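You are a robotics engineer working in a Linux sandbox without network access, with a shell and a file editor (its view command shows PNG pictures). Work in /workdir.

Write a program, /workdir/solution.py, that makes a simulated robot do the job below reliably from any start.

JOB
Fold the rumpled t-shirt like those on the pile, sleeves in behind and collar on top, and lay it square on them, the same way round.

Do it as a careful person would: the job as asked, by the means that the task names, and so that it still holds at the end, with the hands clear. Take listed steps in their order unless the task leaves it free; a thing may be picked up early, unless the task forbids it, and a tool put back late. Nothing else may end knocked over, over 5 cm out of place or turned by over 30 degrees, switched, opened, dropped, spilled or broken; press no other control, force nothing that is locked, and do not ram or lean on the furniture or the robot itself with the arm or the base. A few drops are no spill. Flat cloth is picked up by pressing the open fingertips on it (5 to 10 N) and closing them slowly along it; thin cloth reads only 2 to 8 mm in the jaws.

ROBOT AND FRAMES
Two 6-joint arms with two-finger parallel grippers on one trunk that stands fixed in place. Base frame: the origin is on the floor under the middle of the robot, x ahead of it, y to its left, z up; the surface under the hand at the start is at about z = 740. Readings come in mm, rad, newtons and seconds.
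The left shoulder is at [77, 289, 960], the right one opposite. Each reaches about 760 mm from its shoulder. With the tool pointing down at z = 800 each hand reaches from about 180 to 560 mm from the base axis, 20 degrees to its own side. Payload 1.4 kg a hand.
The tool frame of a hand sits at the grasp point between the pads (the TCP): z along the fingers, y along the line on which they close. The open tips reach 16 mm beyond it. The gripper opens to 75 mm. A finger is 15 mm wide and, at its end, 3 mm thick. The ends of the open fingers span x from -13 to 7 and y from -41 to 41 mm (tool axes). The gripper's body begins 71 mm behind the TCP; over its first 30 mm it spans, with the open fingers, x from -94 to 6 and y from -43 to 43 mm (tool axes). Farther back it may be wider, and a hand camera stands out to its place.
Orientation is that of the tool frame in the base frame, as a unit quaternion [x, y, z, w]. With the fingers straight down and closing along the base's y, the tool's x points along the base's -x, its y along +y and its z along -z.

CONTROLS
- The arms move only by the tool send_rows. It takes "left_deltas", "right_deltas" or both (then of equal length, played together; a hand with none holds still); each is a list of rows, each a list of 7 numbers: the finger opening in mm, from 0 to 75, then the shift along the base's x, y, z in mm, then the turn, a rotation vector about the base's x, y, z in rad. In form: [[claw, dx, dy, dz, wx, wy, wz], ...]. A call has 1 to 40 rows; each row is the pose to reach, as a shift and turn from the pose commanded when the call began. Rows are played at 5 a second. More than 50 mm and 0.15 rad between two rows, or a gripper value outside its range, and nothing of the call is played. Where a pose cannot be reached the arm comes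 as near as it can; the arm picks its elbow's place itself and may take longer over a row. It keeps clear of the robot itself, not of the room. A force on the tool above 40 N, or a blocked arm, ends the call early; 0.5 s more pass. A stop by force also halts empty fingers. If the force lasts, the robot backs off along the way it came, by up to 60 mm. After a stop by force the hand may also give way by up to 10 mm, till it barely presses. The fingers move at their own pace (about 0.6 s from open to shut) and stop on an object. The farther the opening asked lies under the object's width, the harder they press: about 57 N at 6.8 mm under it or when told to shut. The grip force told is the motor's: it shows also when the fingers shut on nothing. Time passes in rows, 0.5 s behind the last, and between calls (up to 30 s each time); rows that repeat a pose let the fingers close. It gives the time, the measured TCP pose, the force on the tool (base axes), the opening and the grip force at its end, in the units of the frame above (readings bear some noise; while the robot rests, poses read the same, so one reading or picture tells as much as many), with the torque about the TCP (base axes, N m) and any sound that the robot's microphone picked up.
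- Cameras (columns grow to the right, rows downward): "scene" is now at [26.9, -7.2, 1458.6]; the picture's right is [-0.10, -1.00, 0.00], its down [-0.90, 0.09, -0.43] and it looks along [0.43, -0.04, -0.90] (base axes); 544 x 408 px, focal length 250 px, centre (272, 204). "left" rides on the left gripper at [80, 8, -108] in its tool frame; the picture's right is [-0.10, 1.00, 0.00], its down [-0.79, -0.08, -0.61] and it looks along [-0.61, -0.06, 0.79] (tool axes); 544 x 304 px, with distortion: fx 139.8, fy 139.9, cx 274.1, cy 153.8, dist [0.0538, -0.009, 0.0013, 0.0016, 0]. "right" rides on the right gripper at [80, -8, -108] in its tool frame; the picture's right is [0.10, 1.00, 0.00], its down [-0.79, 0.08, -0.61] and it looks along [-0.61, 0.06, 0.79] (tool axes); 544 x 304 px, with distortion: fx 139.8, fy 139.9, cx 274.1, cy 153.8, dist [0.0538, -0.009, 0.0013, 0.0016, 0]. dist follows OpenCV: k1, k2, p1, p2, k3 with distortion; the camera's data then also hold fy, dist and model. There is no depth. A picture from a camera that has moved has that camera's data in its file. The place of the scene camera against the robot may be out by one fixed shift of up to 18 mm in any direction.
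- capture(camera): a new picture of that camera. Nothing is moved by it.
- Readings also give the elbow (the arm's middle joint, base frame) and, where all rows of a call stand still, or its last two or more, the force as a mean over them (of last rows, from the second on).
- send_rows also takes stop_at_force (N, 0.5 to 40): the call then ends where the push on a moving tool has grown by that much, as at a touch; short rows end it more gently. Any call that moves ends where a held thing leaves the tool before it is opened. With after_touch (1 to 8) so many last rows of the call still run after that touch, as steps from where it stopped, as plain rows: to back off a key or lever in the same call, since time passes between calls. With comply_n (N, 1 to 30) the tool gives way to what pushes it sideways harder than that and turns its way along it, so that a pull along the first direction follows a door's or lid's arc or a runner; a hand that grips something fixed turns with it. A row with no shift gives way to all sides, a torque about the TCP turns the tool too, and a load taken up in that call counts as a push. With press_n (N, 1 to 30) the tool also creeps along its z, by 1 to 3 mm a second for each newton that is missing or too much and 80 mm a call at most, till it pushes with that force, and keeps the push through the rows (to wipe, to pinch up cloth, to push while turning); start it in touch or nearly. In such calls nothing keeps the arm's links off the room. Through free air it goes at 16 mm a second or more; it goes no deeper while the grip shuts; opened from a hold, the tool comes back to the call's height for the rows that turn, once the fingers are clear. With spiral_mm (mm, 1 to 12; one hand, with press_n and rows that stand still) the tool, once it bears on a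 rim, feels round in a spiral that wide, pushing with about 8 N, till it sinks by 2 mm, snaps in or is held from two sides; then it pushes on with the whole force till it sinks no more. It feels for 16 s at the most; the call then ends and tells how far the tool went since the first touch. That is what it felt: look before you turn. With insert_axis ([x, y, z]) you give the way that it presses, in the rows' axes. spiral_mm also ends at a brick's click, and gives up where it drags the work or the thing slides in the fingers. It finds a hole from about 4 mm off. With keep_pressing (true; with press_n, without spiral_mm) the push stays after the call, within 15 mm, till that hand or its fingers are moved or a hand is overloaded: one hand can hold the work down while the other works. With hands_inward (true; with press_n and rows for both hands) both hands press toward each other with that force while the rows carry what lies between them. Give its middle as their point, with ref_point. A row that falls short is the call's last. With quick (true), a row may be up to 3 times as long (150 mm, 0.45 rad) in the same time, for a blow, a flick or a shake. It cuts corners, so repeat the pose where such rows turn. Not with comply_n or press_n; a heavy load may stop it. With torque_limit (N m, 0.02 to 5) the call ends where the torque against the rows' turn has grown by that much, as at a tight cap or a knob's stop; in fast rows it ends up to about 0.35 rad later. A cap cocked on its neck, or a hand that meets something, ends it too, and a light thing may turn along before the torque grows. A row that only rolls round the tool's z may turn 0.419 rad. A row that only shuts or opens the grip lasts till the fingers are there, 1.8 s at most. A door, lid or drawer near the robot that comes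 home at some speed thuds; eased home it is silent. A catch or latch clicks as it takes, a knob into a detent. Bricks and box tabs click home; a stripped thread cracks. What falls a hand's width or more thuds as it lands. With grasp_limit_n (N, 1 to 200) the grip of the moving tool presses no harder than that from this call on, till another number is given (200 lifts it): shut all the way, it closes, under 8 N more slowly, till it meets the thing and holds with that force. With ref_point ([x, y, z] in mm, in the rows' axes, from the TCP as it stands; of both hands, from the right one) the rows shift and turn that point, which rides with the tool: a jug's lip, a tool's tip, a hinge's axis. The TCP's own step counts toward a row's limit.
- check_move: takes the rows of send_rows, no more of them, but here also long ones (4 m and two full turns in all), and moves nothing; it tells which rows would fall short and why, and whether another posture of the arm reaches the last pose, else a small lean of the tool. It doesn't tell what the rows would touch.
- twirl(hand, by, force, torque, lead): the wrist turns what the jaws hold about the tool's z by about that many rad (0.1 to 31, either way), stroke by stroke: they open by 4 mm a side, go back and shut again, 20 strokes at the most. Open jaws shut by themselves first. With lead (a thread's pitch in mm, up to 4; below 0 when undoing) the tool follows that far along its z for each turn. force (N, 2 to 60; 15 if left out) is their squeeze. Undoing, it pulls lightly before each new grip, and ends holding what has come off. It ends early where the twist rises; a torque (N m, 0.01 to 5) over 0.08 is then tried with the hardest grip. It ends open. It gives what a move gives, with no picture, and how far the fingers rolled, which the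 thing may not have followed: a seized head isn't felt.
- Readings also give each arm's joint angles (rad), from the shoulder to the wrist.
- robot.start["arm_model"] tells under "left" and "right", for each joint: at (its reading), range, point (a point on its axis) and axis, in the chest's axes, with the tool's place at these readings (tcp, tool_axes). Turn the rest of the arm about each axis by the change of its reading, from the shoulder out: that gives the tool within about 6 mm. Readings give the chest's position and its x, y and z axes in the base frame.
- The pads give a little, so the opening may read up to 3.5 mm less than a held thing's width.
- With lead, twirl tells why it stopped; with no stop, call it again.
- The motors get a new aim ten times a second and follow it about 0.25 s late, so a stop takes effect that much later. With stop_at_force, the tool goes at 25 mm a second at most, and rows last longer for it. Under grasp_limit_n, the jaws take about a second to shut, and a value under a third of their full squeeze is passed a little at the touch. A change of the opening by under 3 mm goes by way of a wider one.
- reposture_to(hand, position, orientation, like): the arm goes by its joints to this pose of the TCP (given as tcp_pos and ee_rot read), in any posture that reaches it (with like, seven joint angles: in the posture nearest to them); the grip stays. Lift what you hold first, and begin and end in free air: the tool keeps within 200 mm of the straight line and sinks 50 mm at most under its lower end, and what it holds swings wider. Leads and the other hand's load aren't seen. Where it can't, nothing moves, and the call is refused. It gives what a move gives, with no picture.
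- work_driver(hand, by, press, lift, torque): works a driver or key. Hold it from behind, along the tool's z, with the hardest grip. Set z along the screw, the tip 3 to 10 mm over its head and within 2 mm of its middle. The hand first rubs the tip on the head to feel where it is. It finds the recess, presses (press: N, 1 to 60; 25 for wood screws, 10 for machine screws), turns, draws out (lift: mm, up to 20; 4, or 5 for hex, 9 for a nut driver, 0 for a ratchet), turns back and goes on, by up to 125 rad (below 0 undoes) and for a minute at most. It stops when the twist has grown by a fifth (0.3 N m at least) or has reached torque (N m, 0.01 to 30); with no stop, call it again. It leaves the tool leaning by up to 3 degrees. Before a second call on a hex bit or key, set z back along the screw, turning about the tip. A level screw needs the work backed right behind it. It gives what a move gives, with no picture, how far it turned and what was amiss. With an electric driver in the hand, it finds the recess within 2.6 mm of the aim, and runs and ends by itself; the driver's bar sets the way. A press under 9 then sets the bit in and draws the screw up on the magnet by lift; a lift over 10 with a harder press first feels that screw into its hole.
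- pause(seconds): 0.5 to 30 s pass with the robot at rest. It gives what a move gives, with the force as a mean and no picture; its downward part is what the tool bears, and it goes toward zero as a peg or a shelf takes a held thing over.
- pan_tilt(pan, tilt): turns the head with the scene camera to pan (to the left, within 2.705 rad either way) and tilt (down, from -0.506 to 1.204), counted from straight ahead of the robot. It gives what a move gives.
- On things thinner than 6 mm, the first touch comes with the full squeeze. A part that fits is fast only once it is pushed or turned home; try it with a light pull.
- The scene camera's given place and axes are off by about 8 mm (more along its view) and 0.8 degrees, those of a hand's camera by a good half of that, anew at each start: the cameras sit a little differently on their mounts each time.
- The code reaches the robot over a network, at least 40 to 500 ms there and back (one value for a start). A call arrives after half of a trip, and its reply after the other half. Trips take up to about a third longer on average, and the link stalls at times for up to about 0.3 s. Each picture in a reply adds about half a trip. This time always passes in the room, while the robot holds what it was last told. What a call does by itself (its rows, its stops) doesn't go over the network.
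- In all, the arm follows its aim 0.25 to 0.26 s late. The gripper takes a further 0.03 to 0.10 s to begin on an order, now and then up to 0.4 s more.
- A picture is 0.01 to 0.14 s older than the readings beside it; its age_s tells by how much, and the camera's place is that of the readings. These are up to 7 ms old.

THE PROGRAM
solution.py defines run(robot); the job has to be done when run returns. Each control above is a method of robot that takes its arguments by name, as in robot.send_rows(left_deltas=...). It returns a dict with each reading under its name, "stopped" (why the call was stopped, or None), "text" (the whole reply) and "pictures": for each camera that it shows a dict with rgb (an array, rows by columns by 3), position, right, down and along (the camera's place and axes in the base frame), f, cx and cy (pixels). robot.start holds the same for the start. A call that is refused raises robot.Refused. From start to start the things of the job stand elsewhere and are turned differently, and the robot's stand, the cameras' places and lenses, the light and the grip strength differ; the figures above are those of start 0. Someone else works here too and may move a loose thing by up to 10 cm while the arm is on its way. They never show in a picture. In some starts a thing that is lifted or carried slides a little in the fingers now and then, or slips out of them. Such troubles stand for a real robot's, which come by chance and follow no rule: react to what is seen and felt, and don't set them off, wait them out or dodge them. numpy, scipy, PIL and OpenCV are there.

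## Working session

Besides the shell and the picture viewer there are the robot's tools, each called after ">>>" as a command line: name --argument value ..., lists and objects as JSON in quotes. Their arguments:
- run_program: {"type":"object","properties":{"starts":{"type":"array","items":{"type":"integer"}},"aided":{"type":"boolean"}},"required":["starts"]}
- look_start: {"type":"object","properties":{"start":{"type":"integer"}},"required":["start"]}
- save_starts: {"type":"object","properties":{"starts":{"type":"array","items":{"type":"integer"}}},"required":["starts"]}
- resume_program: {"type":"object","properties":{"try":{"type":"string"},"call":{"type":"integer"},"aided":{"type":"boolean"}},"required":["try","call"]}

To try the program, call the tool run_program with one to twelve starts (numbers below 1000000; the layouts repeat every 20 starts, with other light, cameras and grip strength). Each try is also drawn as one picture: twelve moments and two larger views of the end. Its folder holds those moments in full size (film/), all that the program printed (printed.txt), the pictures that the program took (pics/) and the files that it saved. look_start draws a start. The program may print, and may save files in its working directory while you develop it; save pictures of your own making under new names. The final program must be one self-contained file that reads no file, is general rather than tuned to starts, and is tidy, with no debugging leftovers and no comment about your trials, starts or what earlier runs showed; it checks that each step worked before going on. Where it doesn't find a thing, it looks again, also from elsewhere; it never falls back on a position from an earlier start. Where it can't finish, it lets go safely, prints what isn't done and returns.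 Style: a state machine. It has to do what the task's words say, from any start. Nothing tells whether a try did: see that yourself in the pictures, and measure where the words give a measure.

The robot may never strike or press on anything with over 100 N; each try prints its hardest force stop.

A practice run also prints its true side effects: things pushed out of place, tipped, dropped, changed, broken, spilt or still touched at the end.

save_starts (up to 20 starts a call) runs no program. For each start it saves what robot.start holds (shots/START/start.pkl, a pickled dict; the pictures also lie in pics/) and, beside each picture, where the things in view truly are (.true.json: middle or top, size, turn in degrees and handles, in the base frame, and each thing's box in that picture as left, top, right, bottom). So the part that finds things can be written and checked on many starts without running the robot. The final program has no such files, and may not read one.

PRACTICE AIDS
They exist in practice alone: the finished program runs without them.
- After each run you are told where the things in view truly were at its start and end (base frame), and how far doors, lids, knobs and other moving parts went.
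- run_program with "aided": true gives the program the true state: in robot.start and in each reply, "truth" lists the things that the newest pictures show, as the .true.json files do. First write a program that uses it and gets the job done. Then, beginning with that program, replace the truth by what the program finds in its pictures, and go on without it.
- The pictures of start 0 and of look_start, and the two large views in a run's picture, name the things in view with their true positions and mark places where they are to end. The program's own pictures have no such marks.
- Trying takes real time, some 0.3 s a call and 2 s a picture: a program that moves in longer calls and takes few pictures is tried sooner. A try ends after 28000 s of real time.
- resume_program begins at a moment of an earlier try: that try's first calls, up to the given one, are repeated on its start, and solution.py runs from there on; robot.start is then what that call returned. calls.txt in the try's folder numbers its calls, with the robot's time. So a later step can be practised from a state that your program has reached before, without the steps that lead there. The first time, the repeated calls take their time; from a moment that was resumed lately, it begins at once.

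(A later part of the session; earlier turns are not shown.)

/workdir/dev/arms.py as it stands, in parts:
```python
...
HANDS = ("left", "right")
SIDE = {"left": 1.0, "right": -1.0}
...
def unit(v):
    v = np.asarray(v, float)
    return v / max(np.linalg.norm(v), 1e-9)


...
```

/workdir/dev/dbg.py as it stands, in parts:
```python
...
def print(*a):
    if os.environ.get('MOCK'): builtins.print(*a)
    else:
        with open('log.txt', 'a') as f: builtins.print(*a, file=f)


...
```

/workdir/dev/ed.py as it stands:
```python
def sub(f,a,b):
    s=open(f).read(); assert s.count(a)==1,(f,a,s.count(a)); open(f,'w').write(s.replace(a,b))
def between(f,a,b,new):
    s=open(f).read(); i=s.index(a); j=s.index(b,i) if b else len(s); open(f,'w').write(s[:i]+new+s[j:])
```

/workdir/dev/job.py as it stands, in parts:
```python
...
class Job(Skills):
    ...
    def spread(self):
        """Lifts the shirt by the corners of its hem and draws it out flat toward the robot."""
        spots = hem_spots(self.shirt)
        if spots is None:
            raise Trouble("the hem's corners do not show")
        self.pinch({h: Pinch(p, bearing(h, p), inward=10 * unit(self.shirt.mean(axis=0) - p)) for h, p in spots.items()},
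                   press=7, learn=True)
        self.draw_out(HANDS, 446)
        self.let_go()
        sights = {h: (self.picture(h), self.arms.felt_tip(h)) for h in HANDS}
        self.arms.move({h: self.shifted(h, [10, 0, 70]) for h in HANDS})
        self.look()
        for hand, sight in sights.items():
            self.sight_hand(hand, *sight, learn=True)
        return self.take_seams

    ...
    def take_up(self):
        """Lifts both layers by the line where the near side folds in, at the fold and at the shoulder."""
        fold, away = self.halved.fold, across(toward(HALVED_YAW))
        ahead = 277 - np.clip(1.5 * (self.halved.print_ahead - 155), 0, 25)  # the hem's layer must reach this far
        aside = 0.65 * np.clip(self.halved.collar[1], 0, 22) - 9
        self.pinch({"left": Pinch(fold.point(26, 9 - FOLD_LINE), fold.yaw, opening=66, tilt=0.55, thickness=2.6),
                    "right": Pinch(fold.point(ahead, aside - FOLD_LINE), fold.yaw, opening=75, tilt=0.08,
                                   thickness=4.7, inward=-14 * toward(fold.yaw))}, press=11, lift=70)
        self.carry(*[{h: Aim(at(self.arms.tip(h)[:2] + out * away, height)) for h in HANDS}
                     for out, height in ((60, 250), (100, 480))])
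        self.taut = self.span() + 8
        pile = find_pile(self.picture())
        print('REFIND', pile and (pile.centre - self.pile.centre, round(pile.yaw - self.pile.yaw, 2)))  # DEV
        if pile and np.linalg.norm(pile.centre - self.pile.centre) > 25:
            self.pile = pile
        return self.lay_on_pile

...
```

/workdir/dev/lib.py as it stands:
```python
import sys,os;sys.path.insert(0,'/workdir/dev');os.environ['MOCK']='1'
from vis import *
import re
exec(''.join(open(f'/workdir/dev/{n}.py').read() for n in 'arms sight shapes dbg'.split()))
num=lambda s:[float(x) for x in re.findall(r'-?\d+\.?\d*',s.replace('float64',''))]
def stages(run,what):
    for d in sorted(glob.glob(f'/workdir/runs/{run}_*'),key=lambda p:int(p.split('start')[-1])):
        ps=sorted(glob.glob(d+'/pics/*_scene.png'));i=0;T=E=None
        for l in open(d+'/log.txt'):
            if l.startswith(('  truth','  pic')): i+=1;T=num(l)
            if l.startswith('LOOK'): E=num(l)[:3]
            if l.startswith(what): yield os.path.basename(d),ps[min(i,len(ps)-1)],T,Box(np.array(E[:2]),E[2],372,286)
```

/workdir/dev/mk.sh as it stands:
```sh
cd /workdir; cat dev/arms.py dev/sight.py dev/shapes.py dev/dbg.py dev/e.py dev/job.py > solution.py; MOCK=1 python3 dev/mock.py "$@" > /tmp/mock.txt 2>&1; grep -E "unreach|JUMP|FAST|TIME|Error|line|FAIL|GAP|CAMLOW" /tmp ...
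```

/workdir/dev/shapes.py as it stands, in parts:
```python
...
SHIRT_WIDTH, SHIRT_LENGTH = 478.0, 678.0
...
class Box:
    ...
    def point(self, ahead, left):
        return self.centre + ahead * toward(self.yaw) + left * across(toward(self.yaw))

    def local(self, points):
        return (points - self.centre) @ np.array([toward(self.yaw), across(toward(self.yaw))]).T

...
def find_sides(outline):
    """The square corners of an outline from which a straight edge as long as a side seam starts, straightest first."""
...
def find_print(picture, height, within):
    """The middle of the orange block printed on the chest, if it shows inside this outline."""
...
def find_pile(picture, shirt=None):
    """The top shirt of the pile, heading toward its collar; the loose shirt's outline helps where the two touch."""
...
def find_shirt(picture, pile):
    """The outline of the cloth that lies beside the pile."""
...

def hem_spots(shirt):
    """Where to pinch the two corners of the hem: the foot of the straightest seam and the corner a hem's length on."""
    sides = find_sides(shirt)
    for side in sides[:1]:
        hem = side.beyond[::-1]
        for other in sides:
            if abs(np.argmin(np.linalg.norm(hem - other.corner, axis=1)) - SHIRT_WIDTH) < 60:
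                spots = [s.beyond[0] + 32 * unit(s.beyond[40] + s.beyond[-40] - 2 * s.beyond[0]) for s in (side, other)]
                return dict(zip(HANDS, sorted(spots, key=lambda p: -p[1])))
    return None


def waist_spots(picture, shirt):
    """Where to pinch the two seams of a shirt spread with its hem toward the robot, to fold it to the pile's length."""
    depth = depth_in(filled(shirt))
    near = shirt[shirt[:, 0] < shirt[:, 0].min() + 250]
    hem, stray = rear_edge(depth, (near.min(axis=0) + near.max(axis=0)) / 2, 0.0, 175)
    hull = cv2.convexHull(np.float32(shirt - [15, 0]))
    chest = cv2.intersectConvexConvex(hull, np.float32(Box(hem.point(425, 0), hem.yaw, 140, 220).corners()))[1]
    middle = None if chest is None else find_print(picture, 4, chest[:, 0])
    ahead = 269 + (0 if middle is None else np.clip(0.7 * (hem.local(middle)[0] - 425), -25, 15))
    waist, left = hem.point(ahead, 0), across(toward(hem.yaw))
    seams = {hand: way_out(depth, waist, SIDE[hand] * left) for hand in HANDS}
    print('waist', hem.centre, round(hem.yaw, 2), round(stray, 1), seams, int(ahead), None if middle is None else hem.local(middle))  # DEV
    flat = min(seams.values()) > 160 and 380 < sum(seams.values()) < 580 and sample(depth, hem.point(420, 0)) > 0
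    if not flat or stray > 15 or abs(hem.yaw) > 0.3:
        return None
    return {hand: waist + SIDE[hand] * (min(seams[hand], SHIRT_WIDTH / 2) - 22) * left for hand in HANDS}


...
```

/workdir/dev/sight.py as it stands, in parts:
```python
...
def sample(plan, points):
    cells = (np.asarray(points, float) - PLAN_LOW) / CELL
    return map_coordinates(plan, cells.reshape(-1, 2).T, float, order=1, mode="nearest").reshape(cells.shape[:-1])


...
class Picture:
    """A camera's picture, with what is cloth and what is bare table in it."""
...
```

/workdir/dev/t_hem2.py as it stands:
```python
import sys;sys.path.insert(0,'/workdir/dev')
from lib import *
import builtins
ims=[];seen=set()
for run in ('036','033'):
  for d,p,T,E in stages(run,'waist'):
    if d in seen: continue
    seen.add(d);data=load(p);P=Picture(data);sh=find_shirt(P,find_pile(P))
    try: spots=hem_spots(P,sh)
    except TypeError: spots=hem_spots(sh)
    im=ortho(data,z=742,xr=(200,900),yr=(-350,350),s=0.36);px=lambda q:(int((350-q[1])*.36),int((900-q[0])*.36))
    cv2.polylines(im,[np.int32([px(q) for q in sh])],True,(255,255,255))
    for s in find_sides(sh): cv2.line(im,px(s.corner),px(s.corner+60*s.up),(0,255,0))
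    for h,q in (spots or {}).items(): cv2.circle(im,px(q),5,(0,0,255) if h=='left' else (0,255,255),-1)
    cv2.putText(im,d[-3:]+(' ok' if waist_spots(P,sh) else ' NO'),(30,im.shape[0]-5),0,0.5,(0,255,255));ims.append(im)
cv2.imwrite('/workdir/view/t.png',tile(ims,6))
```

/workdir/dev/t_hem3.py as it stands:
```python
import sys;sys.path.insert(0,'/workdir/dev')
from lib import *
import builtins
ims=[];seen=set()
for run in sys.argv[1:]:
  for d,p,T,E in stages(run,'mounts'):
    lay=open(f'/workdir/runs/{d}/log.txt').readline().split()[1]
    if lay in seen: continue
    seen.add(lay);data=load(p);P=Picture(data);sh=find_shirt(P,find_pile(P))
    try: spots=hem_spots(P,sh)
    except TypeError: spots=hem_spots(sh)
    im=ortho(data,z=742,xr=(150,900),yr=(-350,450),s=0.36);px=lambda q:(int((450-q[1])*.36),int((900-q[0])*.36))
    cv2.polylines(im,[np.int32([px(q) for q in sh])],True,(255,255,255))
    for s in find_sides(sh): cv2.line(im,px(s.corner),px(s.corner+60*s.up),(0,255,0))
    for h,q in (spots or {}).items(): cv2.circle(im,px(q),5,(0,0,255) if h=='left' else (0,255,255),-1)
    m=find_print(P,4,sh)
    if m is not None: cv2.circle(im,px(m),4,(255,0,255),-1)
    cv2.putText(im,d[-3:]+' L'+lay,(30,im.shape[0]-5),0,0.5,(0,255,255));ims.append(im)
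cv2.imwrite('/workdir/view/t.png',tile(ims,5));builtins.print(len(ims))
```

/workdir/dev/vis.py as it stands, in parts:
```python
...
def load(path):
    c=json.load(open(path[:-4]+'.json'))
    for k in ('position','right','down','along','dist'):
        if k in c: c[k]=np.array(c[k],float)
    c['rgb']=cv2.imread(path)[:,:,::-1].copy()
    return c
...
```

View /workdir/view/t.png

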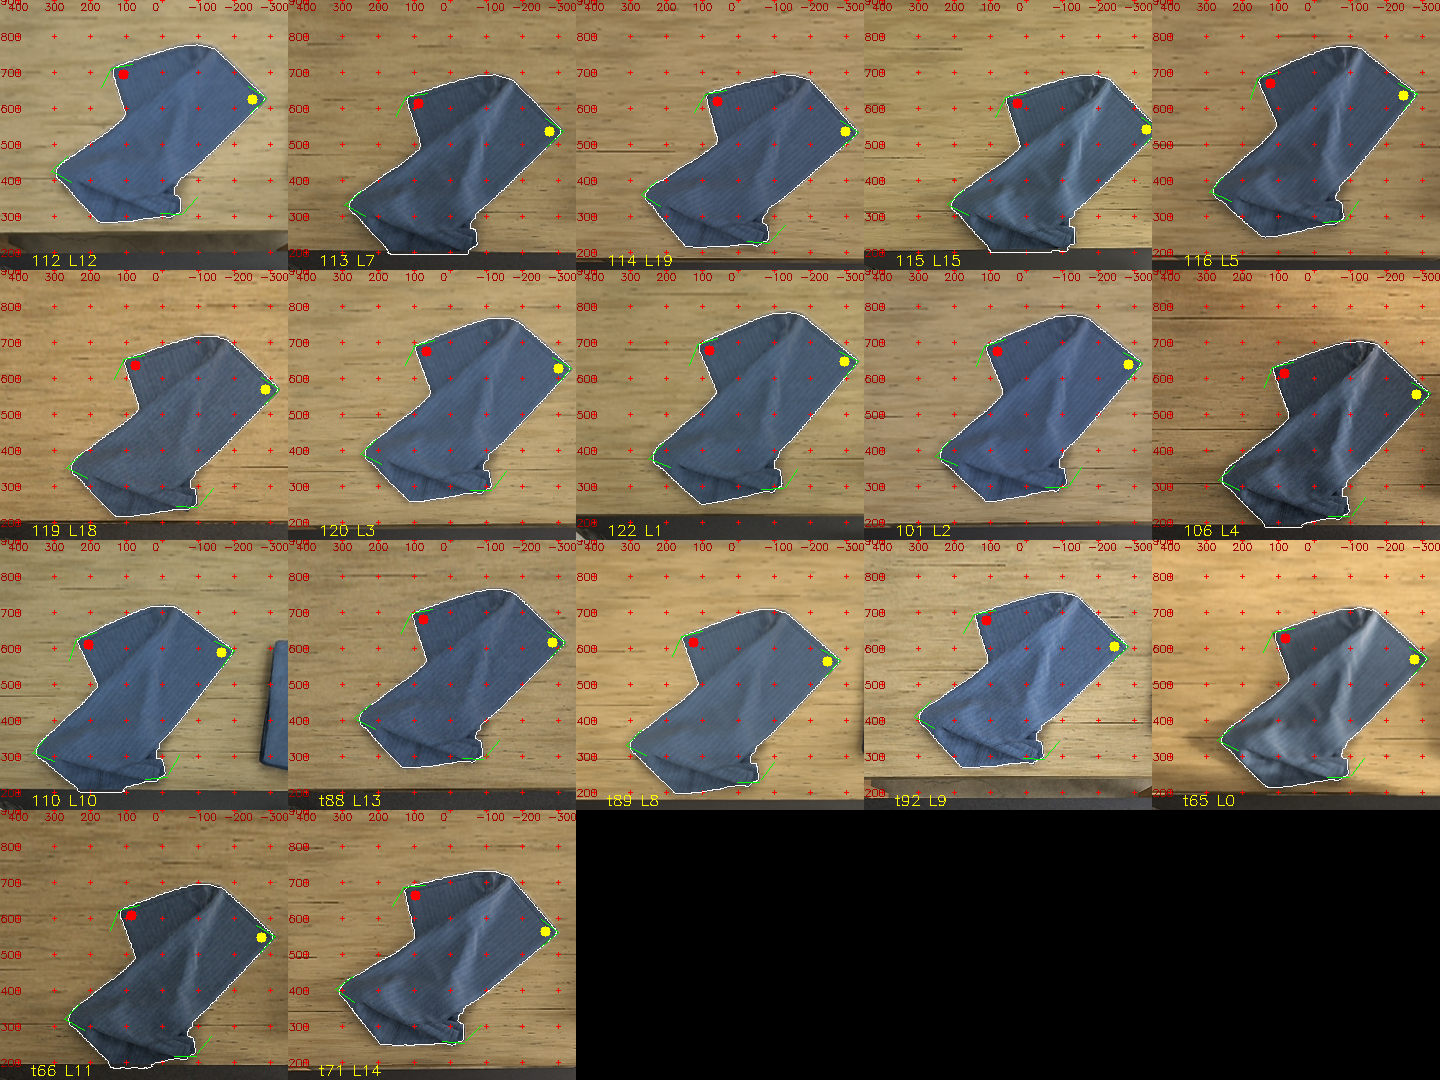

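```bash
cd /workdir && cp dev/shapes.py dev/shapes036.py && python3 - <<'E'
import sys;sys.path.insert(0,'dev')
from ed import *
between('dev/shapes.py','def hem_spots','def waist_spots','''def hem_spots(picture, shirt):
    """Where to pinch the two corners of the hem: the foot of the straightest seam and the corner a hem's length on."""
    chest = find_print(picture, 4, shirt)
    sides = [side for side in find_sides(shirt) if chest is None or np.linalg.norm(side.corner - chest) > 380]
    for side, other in product([side for side in sides if side.stray < 15] or sides[:1], sides):
        hem_length = np.argmin(np.linalg.norm(side.beyond[::-1] - other.corner, axis=1))
        if abs(hem_length - SHIRT_WIDTH) < 60 and abs(side.corner[1] - other.corner[1]) > 220:
            spots = [s.beyond[0] + 32 * unit(s.beyond[40] + s.beyond[-40] - 2 * s.beyond[0]) for s in (side, other)]
            return dict(zip(HANDS, sorted(spots, key=lambda p: -p[1])))
    return None


''')
sub('dev/shapes.py','sample(depth, hem.point(420, 0)) > 0','hem.local(shirt)[:, 0].max() > 450')
sub('dev/job.py','hem_spots(self.shirt)','hem_spots(self.view, self.shirt)')
E
python3 dev/t_hem2.py >/dev/null; python3 dev/t_hem.py 036 033
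```

```text
36_start113 pf 179 L  404, -34 ahead  253, 402, -20 hemfar  265, 220 hemnear  298,-232 neck  388, -53 pinch   40,-133  261,-165 [8.0] final hem   72, -56 neck  107,  -6
36_start114 pf 160 L  380,  -8 ahead  263, 416,  -9 hemfar  268, 208 hemnear  287,-231 neck  366,  -5 pinch   25,-138  257,-148 [7.8] final hem   92, -63 neck  161,  12
36_start115 pf 173 L  396, -24 ahead  264, 419, -19 hemfar  230, 191 hemnear  282,-217 neck  380, -16 pinch   28,-126  235,-140 [7.2] final hem   48, -49 neck  148,  -8
36_start116 pf 166 L  388, -30 ahead  282, 444, -18 hemfar  257, 196 hemnear  297,-218 neck  380, -38 pinch   47,-131  253,-145 [5.1] final hem   70, -56 neck  152, -19
36_start119 pf 162 L  387,  -6 ahead  251, 400,  -3 hemfar  282, 187 hemnear  285,-249 neck  371, -10 pinch   31,-125  232,-140 [4.3, 5.8] final hem   79, -26 neck  150,  -4
36_start122 pf 160 L  387, -18 ahead  284, 449, -32 hemfar  252, 187 hemnear  311,-208 neck  376, -25 pinch   53,-129  269,-146 [7.2] final hem   98, -59 neck  160, -10
36_start123 pf 157 L  382, -28 ahead  268, 425, -51 hemfar  282, 248 hemnear  319,-216 neck  365, -28 pinch   36,-118  271,-146 [6.8] final hem  123, -67 neck  167, -36
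33_start100 pf 161 L  384, -12 ahead  273, 426, -12 hemfar  143, 318 hemnear  149,-136 neck  214, 110 pinch -115, -21   96, -27 [5.0] final hem   91,   5 neck  148,  29
33_start101 pf 129 L  344, -64 ahead  270, 421,  -7 hemfar  279, 170 hemnear  308,-260 neck  313,  25 pinch   33,-129  259,-141 [5.5] final hem  144,   7 neck  158,  54
33_start102 pf 145 L  360,  48 ahead  284, 441, -28 hemfar  284, 178 hemnear  294,-220 neck  359,  34 pinch   44,-127  264,-119 [4.6, 8.2] final hem   67, -25 neck  146,   7
33_start103 pf 152 L  374,  14 ahead  266, 415, -34 hemfar  140, 343 hemnear  137, -91 neck  217, 170 pinch -102,  27  129,  28 [5.3] final hem   67, -42 neck  150,   9
33_start104 pf 146 L  354,  24 ahead  253, 397,   0 hemfar   95, 257 hemnear   85,-170 neck  165, 113 pinch -141, -43   95, -40 [5.4] final hem   67, -10 neck  154,  14
33_start105 pf 159 L  378,  -2 ahead  274, 427, -17 hemfar  240, 155 hemnear  305,-249 neck  362, -15 pinch   36,-136  263,-151 [7.8] final hem  108, -16 neck  162,   5
33_start106 pf 136 L  354,  48 ahead  271, 423,   3 hemfar  321, 146 hemnear  298,-289 neck  338,  28 pinch   37,-142  249,-110 [4.3, 7.0] final hem   86,  17 neck  166, -47
33_start107 pf 131 L  337,  42 ahead  275, 429,  -1 hemfar  289, 190 hemnear  288,-237 neck  325,  19 pinch   40,-123  269,-131 [8.1] final hem  124, -10 neck  150,  19
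33_start108 pf 136 L  357,   6 ahead  288, 450, -25 hemfar  294, 196 hemnear  307,-244 neck  344,   0 pinch   55,-129  292,-145 [5.9] final hem  117, -32 neck  149, -12
33_start110 pf 134 L  343,  30 ahead  271, 423,   7 hemfar  275, 184 hemnear  316,-263 neck  320,  14 pinch   30,-140  226,-115 [4.6, 6.7] final hem  119,  11 neck  159, -12
33_start111 pf 140 L  354,  28 ahead  267, 417, -26 hemfar  267, 208 hemnear  295,-243 neck  341,  20 pinch   37,-124  269,-131 [5.8] final hem   88, -22 neck  162,   8
```

View /workdir/view/t.png

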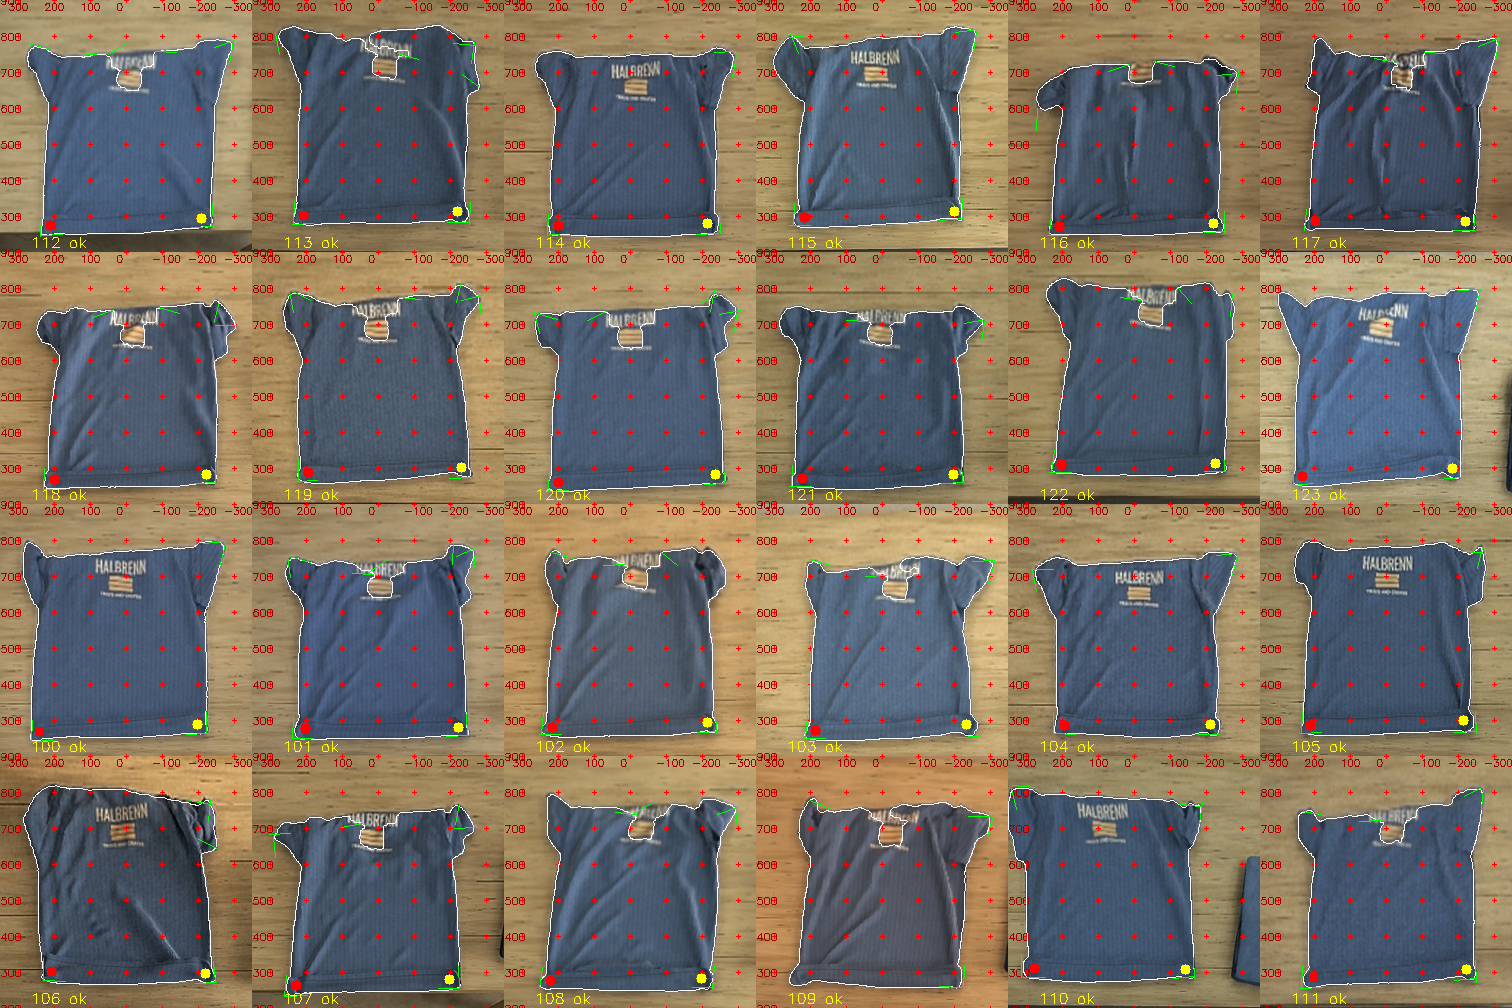

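```bash
cd /workdir && cat > /tmp/t.py <<'E'
import sys;sys.path.insert(0,'/workdir/dev')
from lib import *
for d,p,T,E in stages('033','waist'):
    if not d.endswith('109'): continue
    P=Picture(load(p));sh=find_shirt(P,find_pile(P));c=find_print(P,4,sh);print(c)
    for s in find_sides(sh): print(s.corner,round(s.stray,1),[int(np.argmin(np.linalg.norm(s.beyond[::-1]-o.corner,axis=1))) for o in find_sides(sh)])
E
python3 /tmp/t.py
```

```text
None
[ 258.  -220.4] 1.5 [2316, 2316, 499, 499, 1299]
[ 254.8 -225.9] 3.2 [0, 0, 1817, 1817, 1017]
[ 731.1 -299.9] 9.6 [504, 504, 3, 3, 1521]
[ 734.6 -310. ] 11.0 [1812, 1812, 2313, 2313, 795]
[776.3 201.4] 20.7 [1029, 1029, 1530, 1530, 12]
```

```bash
cd /workdir && python3 - <<'E'
import sys;sys.path.insert(0,'dev')
from ed import *
sub('dev/shapes.py','hem.local(shirt)[:, 0].max() > 450','hem.local(shirt)[:, 0].max() > 430')
sub('dev/shapes.py','ahead = 269 + (','ahead = 284 + (')
sub('dev/shapes.py','''    return {hand: waist + SIDE[hand] * (min(seams[hand], SHIRT_WIDTH / 2) - 22) * left for hand in HANDS}''',
'''    return {h: hem.point(ahead + 8 * SIDE[h], SIDE[h] * (min(seams[h], SHIRT_WIDTH / 2) - 22)) for h in HANDS}''')
sub('dev/job.py','aside = 0.65 * np.clip(self.halved.collar[1], 0, 22) - 9','aside = np.interp(self.halved.collar[1], [-32, -10, 0, 22], [-24, -9, -9, 5])')
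E
python3 dev/t_hem3.py 036 033 032 026 025 024; sh dev/mk.sh 16
```

```text
18
  CAMLOW left 763 [668.5  86.6 755. ]
  CAMLOW left 773 [668.5  86.6 775. ]
  GAP 17 [3 1 9] [663.4 366.3 827. ] [255. 266. 827.]
  GAP 24 [4 8 9] [399.5 238.6 990. ] [474.9  21.1 990. ]
  CAMLOW left 768 [ 337.7 -338.2  805. ]
  CAMLOW left 767 [ 348.8 -335.   805. ]
  CAMLOW left 766 [ 355.9 -333.8  805. ]
  CAMLOW left 764 [ 357.  -335.9  805. ]
  CAMLOW left 762 [ 358.2 -338.   805. ]
  CAMLOW left 762 [ 323.1 -357.3  870. ]
TIME 166.59999999999997
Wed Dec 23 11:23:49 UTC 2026
```

View /workdir/view/t.png

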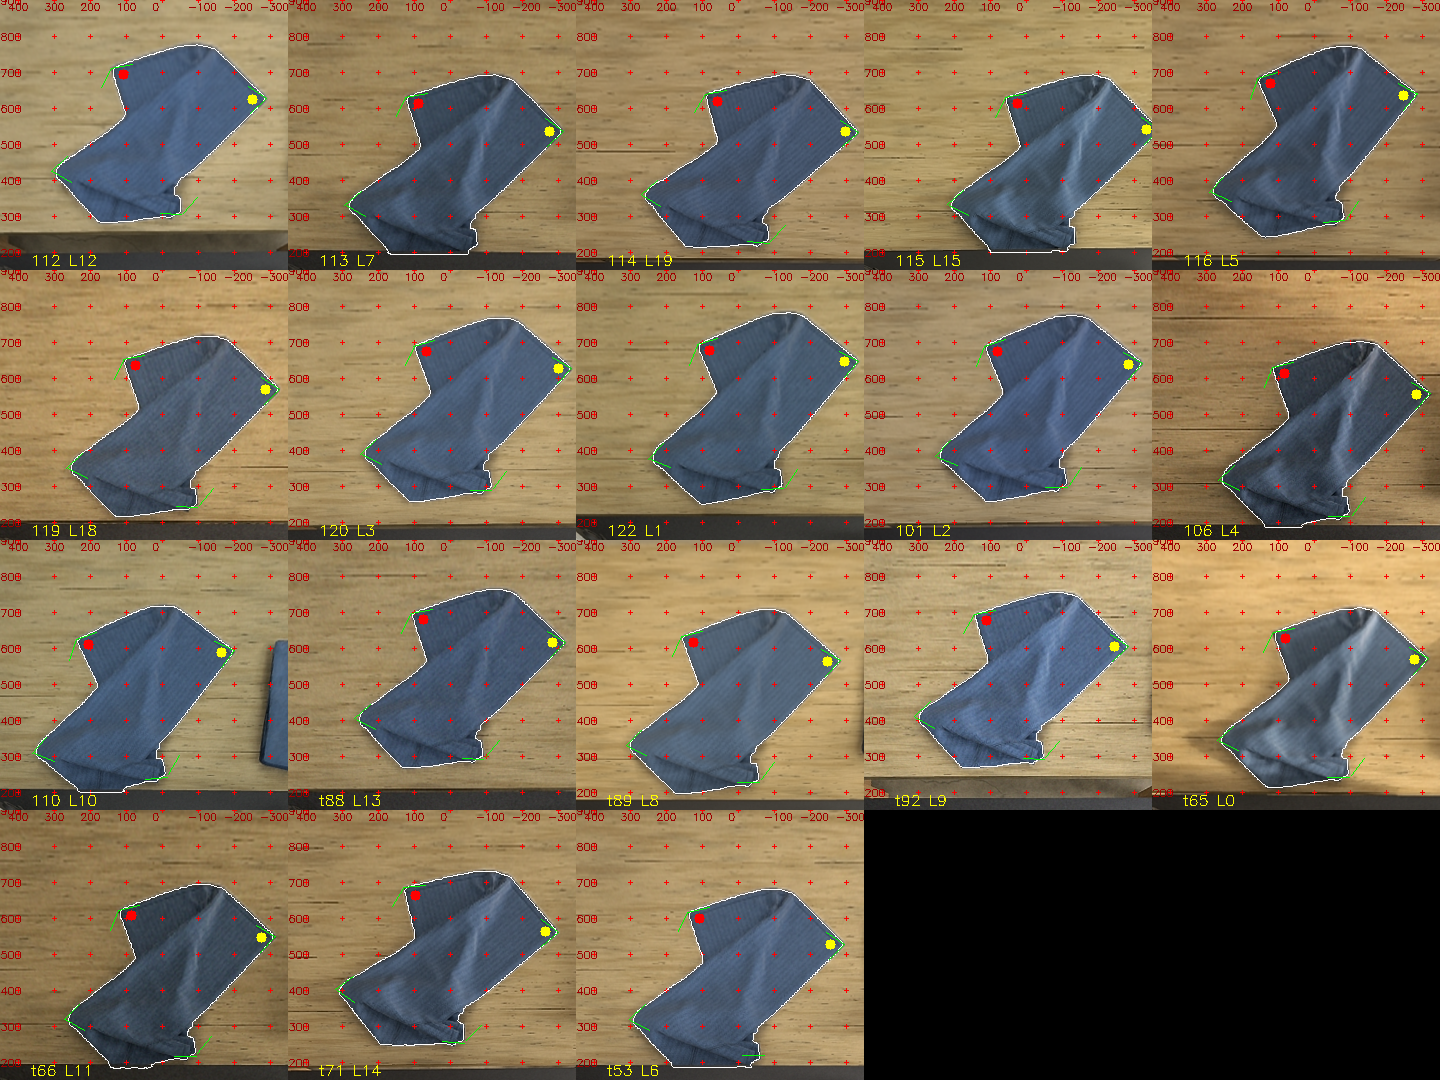

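```bash
cd /workdir && grep -vE "^  (PILE|CAMLOW|GAP|truth)" runs/036_start115/log.txt | cut -c1-190 | sed -n 1,140p
```

```text
VAR 15 {}
park l [ 230  560 1009] err [-1 -1  0] F [-1 -2 -1] open 75.1 0.1
park r [ 230 -560 1009] err [0 1 0] F [-2  1 -1] open 75.1 0.0
LOOK [ 429.2 -593.8] -0.11 t 4.5
mounts {'left': array([ 0.5, -2.5,  0.5]), 'right': array([ 0.5,  0. , -0.5])}
  moved 0.0
  reg l [0. 0.] [25.7 12.5] 1.0
  reg r [19.7 10.2] [26.4 17.7] 1.0
press l [585  13 755] err [-2  0  2] F [0 0 1] open 60.6 0.0
press r [ 514 -350  755] err [-2  0  3] F [0 0 2] open 60.0 0.0
closed l [595   0 739] err [0 0 0] F [-7  2  8] open 2.3 35.5
closed r [ 512 -348  740] err [0 0 0] F [1 0 9] open 4.1 51.1
up l [585  13 775] err [ -8   7 -15] F [ 3 -2 -2] open 2.3 35.3
up r [ 514 -350  775] err [  1   0 -10] F [ 0  0 -2] open 4.1 50.8
top l [ 630  223 1460] err [ -2   4 -28] F [ 0 -2  1] open 2.3 35.1
top r [ 630 -223 1460] err [ 10   4 -25] F [-5  2 -5] open 3.8 51.0
park l [ 230  560 1009] err [-13   9 -12] F [0 1 0] open 73.4 0.1
park r [ 230 -560 1009] err [ 2 -2 -6] F [ 0  1 -1] open 74.5 0.0
LOOK [ 429.2 -593.9] -0.11 t 45.8
  reg l [23.1 12.1] [27.  12.8] 1.0
  reg r [25.3 16.2] [28.6 10.6] 1.0
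waist [275.2  11. ] 0.06 1.4 {'left': 202.0, 'right': 244.0} 264 [418.6 -19.1]
  moved 0.0
  reg l [25.9 12.6] [35. 21.] 0.9
  reg r [26.6 13.8] [26.9 14.2] 1.0
press l [490 182 755] err [2 3 2] F [0 0 0] open 60.3 0.2
press r [ 526 -200  755] err [ 0 -3 -2] F [-1  0  1] open 59.7 0.1
closed l [492 178 739] err [0 0 0] F [ 5 -2  9] open 3.5 41.1
closed r [ 524 -197  740] err [0 0 0] F [-8 -1  8] open 3.8 46.0
up l [490 182 775] err [ 3  0 -9] F [ 2 -1 -2] open 3.5 40.9
up r [ 526 -200  775] err [  3   2 -10] F [ 2  1 -2] open 3.8 45.4
hang l [ 654  -59 1140] err [ -4   4 -14] F [-7  3 -2] open 3.5 40.4
hang r [ 283 -190 1140] err [ 8 -4 -2] F [ 1  2 -3] open 3.5 45.5
hang span 393.9009789942062
LAY a [630 361 754] [263 261 758] 393
hang l [ 654  -59 1140] err [ -3   4 -13] F [-3  1  0] open 3.5 40.6
hang r [ 283 -190 1140] err [ 7 -2 -2] F [2 1 0] open 3.5 45.3
hang span 393.9009789942062
LAY b [630 361 755] [263 261 758] 393
park l [ 230  560 1010] err [-1  5 -6] F [2 3 2] open 73.7 0.0
park r [ 230 -560 1009] err [ 0 -1 -6] F [-1  1 -1] open 74.5 0.0
LOOK [ 429.2 -593.8] -0.11 t 93.5
halved [454.4 359.7] -1.28 stray 0.4 print 173 collar [396.3 -22. ] 0.06 7.8 chest 222 seams [237.0, 230.0]
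STROKE -1 -17 0.32 271 -> [ 490.7 -338.4] -1.0
push0 r [ 363 -787  754] err [ 0 -2 -2] F [0 0 2] open 4.3 0.0
push1 r [ 342 -410  753] err [-4 -8 -7] F [ 1 -3 -1] open 4.3 0.1
park l [ 230  560 1010] err [ 0  4 -7] F [0 0 0] open 73.7 0.1
park r [ 230 -560 1009] err [ 1 -1 -7] F [ 2 -2  1] open 75.1 0.0
LOOK [ 513.4 -355.9] -1.1 t 108.9
halved [454.2 359.6] -1.28 stray 0.4 print 173 collar [396.2 -24. ] 0.06 7.6 chest 222 seams [236.0, 230.0]
  moved 0.0
  reg l [26.1 11.9] [25.9 14.6] 1.0
  reg r [26.4 12.9] [27.5 11.9] 1.0
press l [319 279 755] err [-1  8 -5] F [0 0 1] open 66.1 0.0
press r [361  72 755] err [ 1 -7 -3] F [ 0 -1  1] open 75.1 0.0
  NOTE ['stopped in row 16 (right hand): the held thing left the tool; the commanded pose is now the measured one']
  NOTE stopped in row 16 (right hand): the held thing left the tool; the commanded pose is now the measured one
stop l [318 276 740] err [0 0 0] F [0 0 3] open 16.8 1.1
stop r [364  74 747] err [0 0 0] F [1 0 5] open 21.5 0.1
closed l [319 277 741] err [0 0 0] F [1 0 2] open 4.9 10.7
closed r [365  75 747] err [0 0 0] F [1 0 2] open 7.2 36.7
up l [319 279 810] err [ 3  0 -1] F [ 0  0 -1] open 4.9 10.1
up r [361  72 810] err [ 0  0 -5] F [ 1  0 -2] open 7.2 36.7
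REFIND (array([0.1, 0.1]), np.float64(-0.0))
hang l [ 331 -246 1289] err [ 0  3 -8] F [-2  4 -5] open 4.3 7.9
hang r [ 444 -435 1286] err [ 0 -1 -3] F [-2  3 -5] open 6.7 33.8
laid l [ 299 -280  805] err [-1  2  0] F [0 3 2] open 4.3 7.1
laid r [ 412 -468  802] err [-2  1 -3] F [0 0 2] open 6.4 31.9
PACKET Packet(far=array([ 5.1, 12.2]), beyond=array([-31.1,  12.9,   7.4,  -2.5]), creases=8.14345645904541, shift=array([12.1, -9.6]), shoulder=np.float64(142.98241646074487)) with [-171.8 
park l [ 230  560 1009] err [-3 -1  0] F [-1 -1  0] open 74.2 0.1
park r [ 230 -560 1009] err [ 3 -1 -3] F [ 0 -2  0] open 74.5 0.0
FINAL Packet(far=array([ 5.7, 11.6]), beyond=array([-31.1,  13.1,   6.6,   6.5]), creases=9.09269905090332, shift=array([10.2, -8.4]), shoulder=np.float64(142.32588253208175))
STROKE 1 -112 0.27 262 -> [ 430.  -593.3] -0.11
push0 r [ 598 -186  759] err [-3 -1 -1] F [-8 -1  1] open 3.5 0.0
push1 r [ 306 -456  752] err [-4  6 -4] F [0 2 0] open 3.2 0.0
park l [ 230  560 1009] err [-2  0  0] F [-1  0 -1] open 74.2 0.1
park r [ 230 -560 1009] err [ 0 -1 -3] F [ 0  0 -2] open 75.1 0.1
STACK [ 438.8 -568.7] 0.1 349 279 home [ 429.2 -593.8] -0.11
```

>>> run_program --starts '[124,125,126,127,128,129,130,131,132,133,134,135]' --aided true

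```text
start 124: the program ran to its end; ended at 194 s after 74 calls; force stops 0; side effects: none; picture: runs/037_start124/film.png
truly, at the start (base frame, mm): blue t-shirt middle [421.0, 9.0, 753.0], its own corners (two of the hem, then the upper outer ends) [[653.0, 118.0, 742.0], [579.0, -314.0, 742.0], [253.0, -68.0, 741.0], [305.0, -68.0, 751.0]], the middle of its top edge [315.0, 179.0, 747.0], 46% lying open
truly, at the end (base frame, mm): blue t-shirt middle [473.0, -525.0, 792.0], its own corners (two of the hem, then the upper outer ends) [[551.0, -504.0, 792.0], [586.0, -561.0, 780.0], [544.0, -688.0, 749.0], [523.0, -542.0, 782.0]], the middle of its top edge [660.0, -508.0, 781.0], 31% lying open; folded blue t-shirt middle [512.0, -514.0, 769.0], turned -88.0 degrees; folded blue t-shirt middle [516.0, -516.0, 749.0], turned -92.0 degrees

start 125: the program ran to its end; ended at 225 s after 86 calls; force stops 0; side effects: none; picture: runs/037_start125/film.png
truly, at the start (base frame, mm): blue t-shirt middle [402.0, 6.0, 753.0], its own corners (two of the hem, then the upper outer ends) [[633.0, 118.0, 742.0], [564.0, -315.0, 742.0], [235.0, -73.0, 741.0], [288.0, -72.0, 751.0]], the middle of its top edge [294.0, 175.0, 747.0], 46% lying open
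truly, at the end (base frame, mm): blue t-shirt middle [443.0, -539.0, 791.0], its own corners (two of the hem, then the upper outer ends) [[528.0, -485.0, 784.0], [578.0, -545.0, 793.0], [513.0, -493.0, 790.0], [493.0, -549.0, 780.0]], the middle of its top edge [605.0, -426.0, 781.0], 29% lying open; folded blue t-shirt middle [471.0, -525.0, 769.0], turned -68.0 degrees; folded blue t-shirt middle [471.0, -532.0, 749.0], turned -72.0 degrees

start 126: the program ran to its end; ended at 200 s after 79 calls; force stops 0; side effects: none; picture: runs/037_start126/film.png
truly, at the start (base frame, mm): blue t-shirt middle [374.0, 7.0, 753.0], its own corners (two of the hem, then the upper outer ends) [[605.0, 119.0, 742.0], [537.0, -314.0, 742.0], [207.0, -73.0, 741.0], [260.0, -71.0, 751.0]], the middle of its top edge [266.0, 175.0, 747.0], 46% lying open
truly, at the end (base frame, mm): blue t-shirt middle [424.0, -510.0, 791.0], its own corners (two of the hem, then the upper outer ends) [[576.0, -389.0, 781.0], [486.0, -434.0, 786.0], [461.0, -408.0, 792.0], [486.0, -538.0, 780.0]], the middle of its top edge [615.0, -510.0, 781.0], 28% lying open; folded blue t-shirt middle [439.0, -514.0, 769.0], turned -81.0 degrees; folded blue t-shirt middle [441.0, -509.0, 749.0], turned -85.0 degrees

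start 127: the program ran to its end; ended at 205 s after 75 calls; force stops 0; side effects: none; picture: runs/037_start127/film.png
truly, at the start (base frame, mm): blue t-shirt middle [475.0, 52.0, 753.0], its own corners (two of the hem, then the upper outer ends) [[710.0, 153.0, 742.0], [624.0, -276.0, 742.0], [305.0, -21.0, 741.0], [357.0, -22.0, 751.0]], the middle of its top edge [374.0, 224.0, 747.0], 45% lying open
truly, at the end (base frame, mm): blue t-shirt middle [480.0, -468.0, 790.0], its own corners (two of the hem, then the upper outer ends) [[625.0, -397.0, 781.0], [612.0, -474.0, 781.0], [550.0, -394.0, 789.0], [509.0, -493.0, 780.0]], the middle of its top edge [657.0, -484.0, 784.0], 29% lying open; folded blue t-shirt middle [492.0, -473.0, 769.0], turned -89.0 degrees; folded blue t-shirt middle [495.0, -478.0, 749.0], turned -93.0 degrees

start 128: the program ran to its end; ended at 224 s after 90 calls; force stops 0; side effects: none; picture: runs/037_start128/film.png
truly, at the start (base frame, mm): blue t-shirt middle [445.0, 0.0, 753.0], its own corners (two of the hem, then the upper outer ends) [[680.0, 104.0, 742.0], [597.0, -326.0, 742.0], [276.0, -74.0, 741.0], [328.0, -74.0, 751.0]], the middle of its top edge [343.0, 172.0, 747.0], 45% lying open
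truly, at the end (base frame, mm): blue t-shirt middle [461.0, -540.0, 792.0], its own corners (two of the hem, then the upper outer ends) [[597.0, -520.0, 784.0], [616.0, -595.0, 781.0], [511.0, -514.0, 789.0], [489.0, -581.0, 780.0]], the middle of its top edge [647.0, -493.0, 792.0], 29% lying open; folded blue t-shirt middle [477.0, -534.0, 769.0], turned -83.0 degrees; folded blue t-shirt middle [476.0, -531.0, 749.0], turned -87.0 degrees

start 129: the program ran to its end; ended at 225 s after 78 calls; force stops 0; side effects: none; picture: runs/037_start129/film.png
truly, at the start (base frame, mm): blue t-shirt middle [395.0, 51.0, 753.0], its own corners (two of the hem, then the upper outer ends) [[626.0, 163.0, 742.0], [557.0, -270.0, 742.0], [228.0, -28.0, 741.0], [281.0, -27.0, 751.0]], the middle of its top edge [287.0, 220.0, 747.0], 46% lying open
truly, at the end (base frame, mm): blue t-shirt middle [453.0, -471.0, 794.0], its own corners (two of the hem, then the upper outer ends) [[592.0, -416.0, 781.0], [572.0, -501.0, 780.0], [538.0, -435.0, 792.0], [519.0, -480.0, 780.0]], the middle of its top edge [625.0, -483.0, 781.0], 28% lying open; folded blue t-shirt middle [468.0, -477.0, 769.0], turned -90.0 degrees; folded blue t-shirt middle [472.0, -484.0, 749.0], turned -94.0 degrees

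start 130: the program ran to its end; ended at 220 s after 88 calls; force stops 0; side effects: none; picture: runs/037_start130/film.png
truly, at the start (base frame, mm): blue t-shirt middle [377.0, 112.0, 753.0], its own corners (two of the hem, then the upper outer ends) [[596.0, 245.0, 742.0], [569.0, -192.0, 742.0], [218.0, 16.0, 741.0], [270.0, 23.0, 751.0]], the middle of its top edge [253.0, 269.0, 747.0], 45% lying open; folded blue t-shirt middle [419.0, -412.0, 769.0], turned -96.0 degrees; folded blue t-shirt middle [423.0, -425.0, 749.0], turned -99.0 degrees
truly, at the end (base frame, mm): blue t-shirt middle [428.0, -402.0, 795.0], its own corners (two of the hem, then the upper outer ends) [[502.0, -337.0, 785.0], [517.0, -416.0, 784.0], [511.0, -358.0, 787.0], [420.0, -426.0, 780.0]], the middle of its top edge [613.0, -424.0, 781.0], 28% lying open; folded blue t-shirt middle [448.0, -417.0, 769.0], turned -95.0 degrees; folded blue t-shirt middle [451.0, -423.0, 749.0], turned -97.0 degrees

start 131: the program ran to its end; ended at 165 s after 71 calls; force stops 0; side effects: none; picture: runs/037_start131/film.png
truly, at the start (base frame, mm): blue t-shirt middle [431.0, 34.0, 753.0], its own corners (two of the hem, then the upper outer ends) [[674.0, 115.0, 742.0], [550.0, -306.0, 742.0], [255.0, -23.0, 741.0], [307.0, -28.0, 751.0]], the middle of its top edge [346.0, 215.0, 747.0], 46% lying open
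truly, at the end (base frame, mm): blue t-shirt middle [444.0, -537.0, 793.0], its own corners (two of the hem, then the upper outer ends) [[565.0, -489.0, 781.0], [583.0, -550.0, 781.0], [481.0, -474.0, 789.0], [487.0, -541.0, 780.0]], the middle of its top edge [630.0, -512.0, 781.0], 28% lying open; folded blue t-shirt middle [471.0, -537.0, 769.0], turned -79.0 degrees; folded blue t-shirt middle [474.0, -532.0, 749.0], turned -83.0 degrees

start 132: the program ran to its end; ended at 195 s after 74 calls; force stops 0; side effects: none; picture: runs/037_start132/film.png
truly, at the start (base frame, mm): blue t-shirt middle [459.0, 47.0, 753.0], its own corners (two of the hem, then the upper outer ends) [[696.0, 146.0, 742.0], [605.0, -282.0, 742.0], [288.0, -23.0, 741.0], [341.0, -25.0, 751.0]], the middle of its top edge [360.0, 221.0, 747.0], 46% lying open
truly, at the end (base frame, mm): blue t-shirt middle [519.0, -481.0, 790.0], its own corners (two of the hem, then the upper outer ends) [[645.0, -445.0, 781.0], [668.0, -510.0, 781.0], [570.0, -408.0, 788.0], [539.0, -522.0, 780.0]], the middle of its top edge [703.0, -476.0, 783.0], 28% lying open; folded blue t-shirt middle [529.0, -484.0, 769.0], turned -85.0 degrees; folded blue t-shirt middle [532.0, -484.0, 749.0], turned -89.0 degrees

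start 133: the program ran to its end; ended at 166 s after 71 calls; force stops 0; side effects: none; picture: runs/037_start133/film.png
truly, at the start (base frame, mm): blue t-shirt middle [364.0, 24.0, 753.0], its own corners (two of the hem, then the upper outer ends) [[599.0, 127.0, 742.0], [514.0, -303.0, 742.0], [194.0, -49.0, 741.0], [246.0, -50.0, 751.0]], the middle of its top edge [262.0, 197.0, 747.0], 46% lying open
truly, at the end (base frame, mm): blue t-shirt middle [426.0, -516.0, 791.0], its own corners (two of the hem, then the upper outer ends) [[516.0, -444.0, 781.0], [564.0, -527.0, 781.0], [492.0, -458.0, 788.0], [462.0, -513.0, 788.0]], the middle of its top edge [614.0, -479.0, 781.0], 32% lying open; folded blue t-shirt middle [452.0, -508.0, 769.0], turned -75.0 degrees; folded blue t-shirt middle [454.0, -507.0, 749.0], turned -79.0 degrees

start 134: the program ran to its end; ended at 182 s after 74 calls; force stops 0; side effects: none; picture: runs/037_start134/film.png
truly, at the start (base frame, mm): blue t-shirt middle [411.0, 14.0, 753.0], its own corners (two of the hem, then the upper outer ends) [[651.0, 105.0, 742.0], [544.0, -320.0, 742.0], [237.0, -50.0, 741.0], [290.0, -54.0, 751.0]], the middle of its top edge [318.0, 191.0, 747.0], 46% lying open
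truly, at the end (base frame, mm): blue t-shirt middle [452.0, -544.0, 790.0], its own corners (two of the hem, then the upper outer ends) [[549.0, -487.0, 781.0], [596.0, -563.0, 781.0], [499.0, -469.0, 797.0], [504.0, -560.0, 780.0]], the middle of its top edge [641.0, -533.0, 781.0], 29% lying open; folded blue t-shirt middle [473.0, -543.0, 769.0], turned -80.0 degrees; folded blue t-shirt middle [476.0, -537.0, 749.0], turned -84.0 degrees

start 135: the program ran to its end; ended at 214 s after 74 calls; force stops 0; side effects: none; picture: runs/037_start135/film.png
truly, at the start (base frame, mm): blue t-shirt middle [364.0, -59.0, 753.0], its own corners (two of the hem, then the upper outer ends) [[601.0, 40.0, 742.0], [510.0, -388.0, 742.0], [193.0, -129.0, 741.0], [246.0, -131.0, 751.0]], the middle of its top edge [265.0, 115.0, 747.0], 46% lying open; folded blue t-shirt middle [404.0, -613.0, 769.0], turned -95.0 degrees
truly, at the end (base frame, mm): blue t-shirt middle [394.0, -607.0, 791.0], its own corners (two of the hem, then the upper outer ends) [[500.0, -549.0, 781.0], [509.0, -603.0, 787.0], [449.0, -525.0, 797.0], [423.0, -642.0, 780.0]], the middle of its top edge [582.0, -580.0, 781.0], 28% lying open; folded blue t-shirt middle [419.0, -605.0, 769.0], turned -81.0 degrees; folded blue t-shirt middle [421.0, -596.0, 749.0], turned -85.0 degrees
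```

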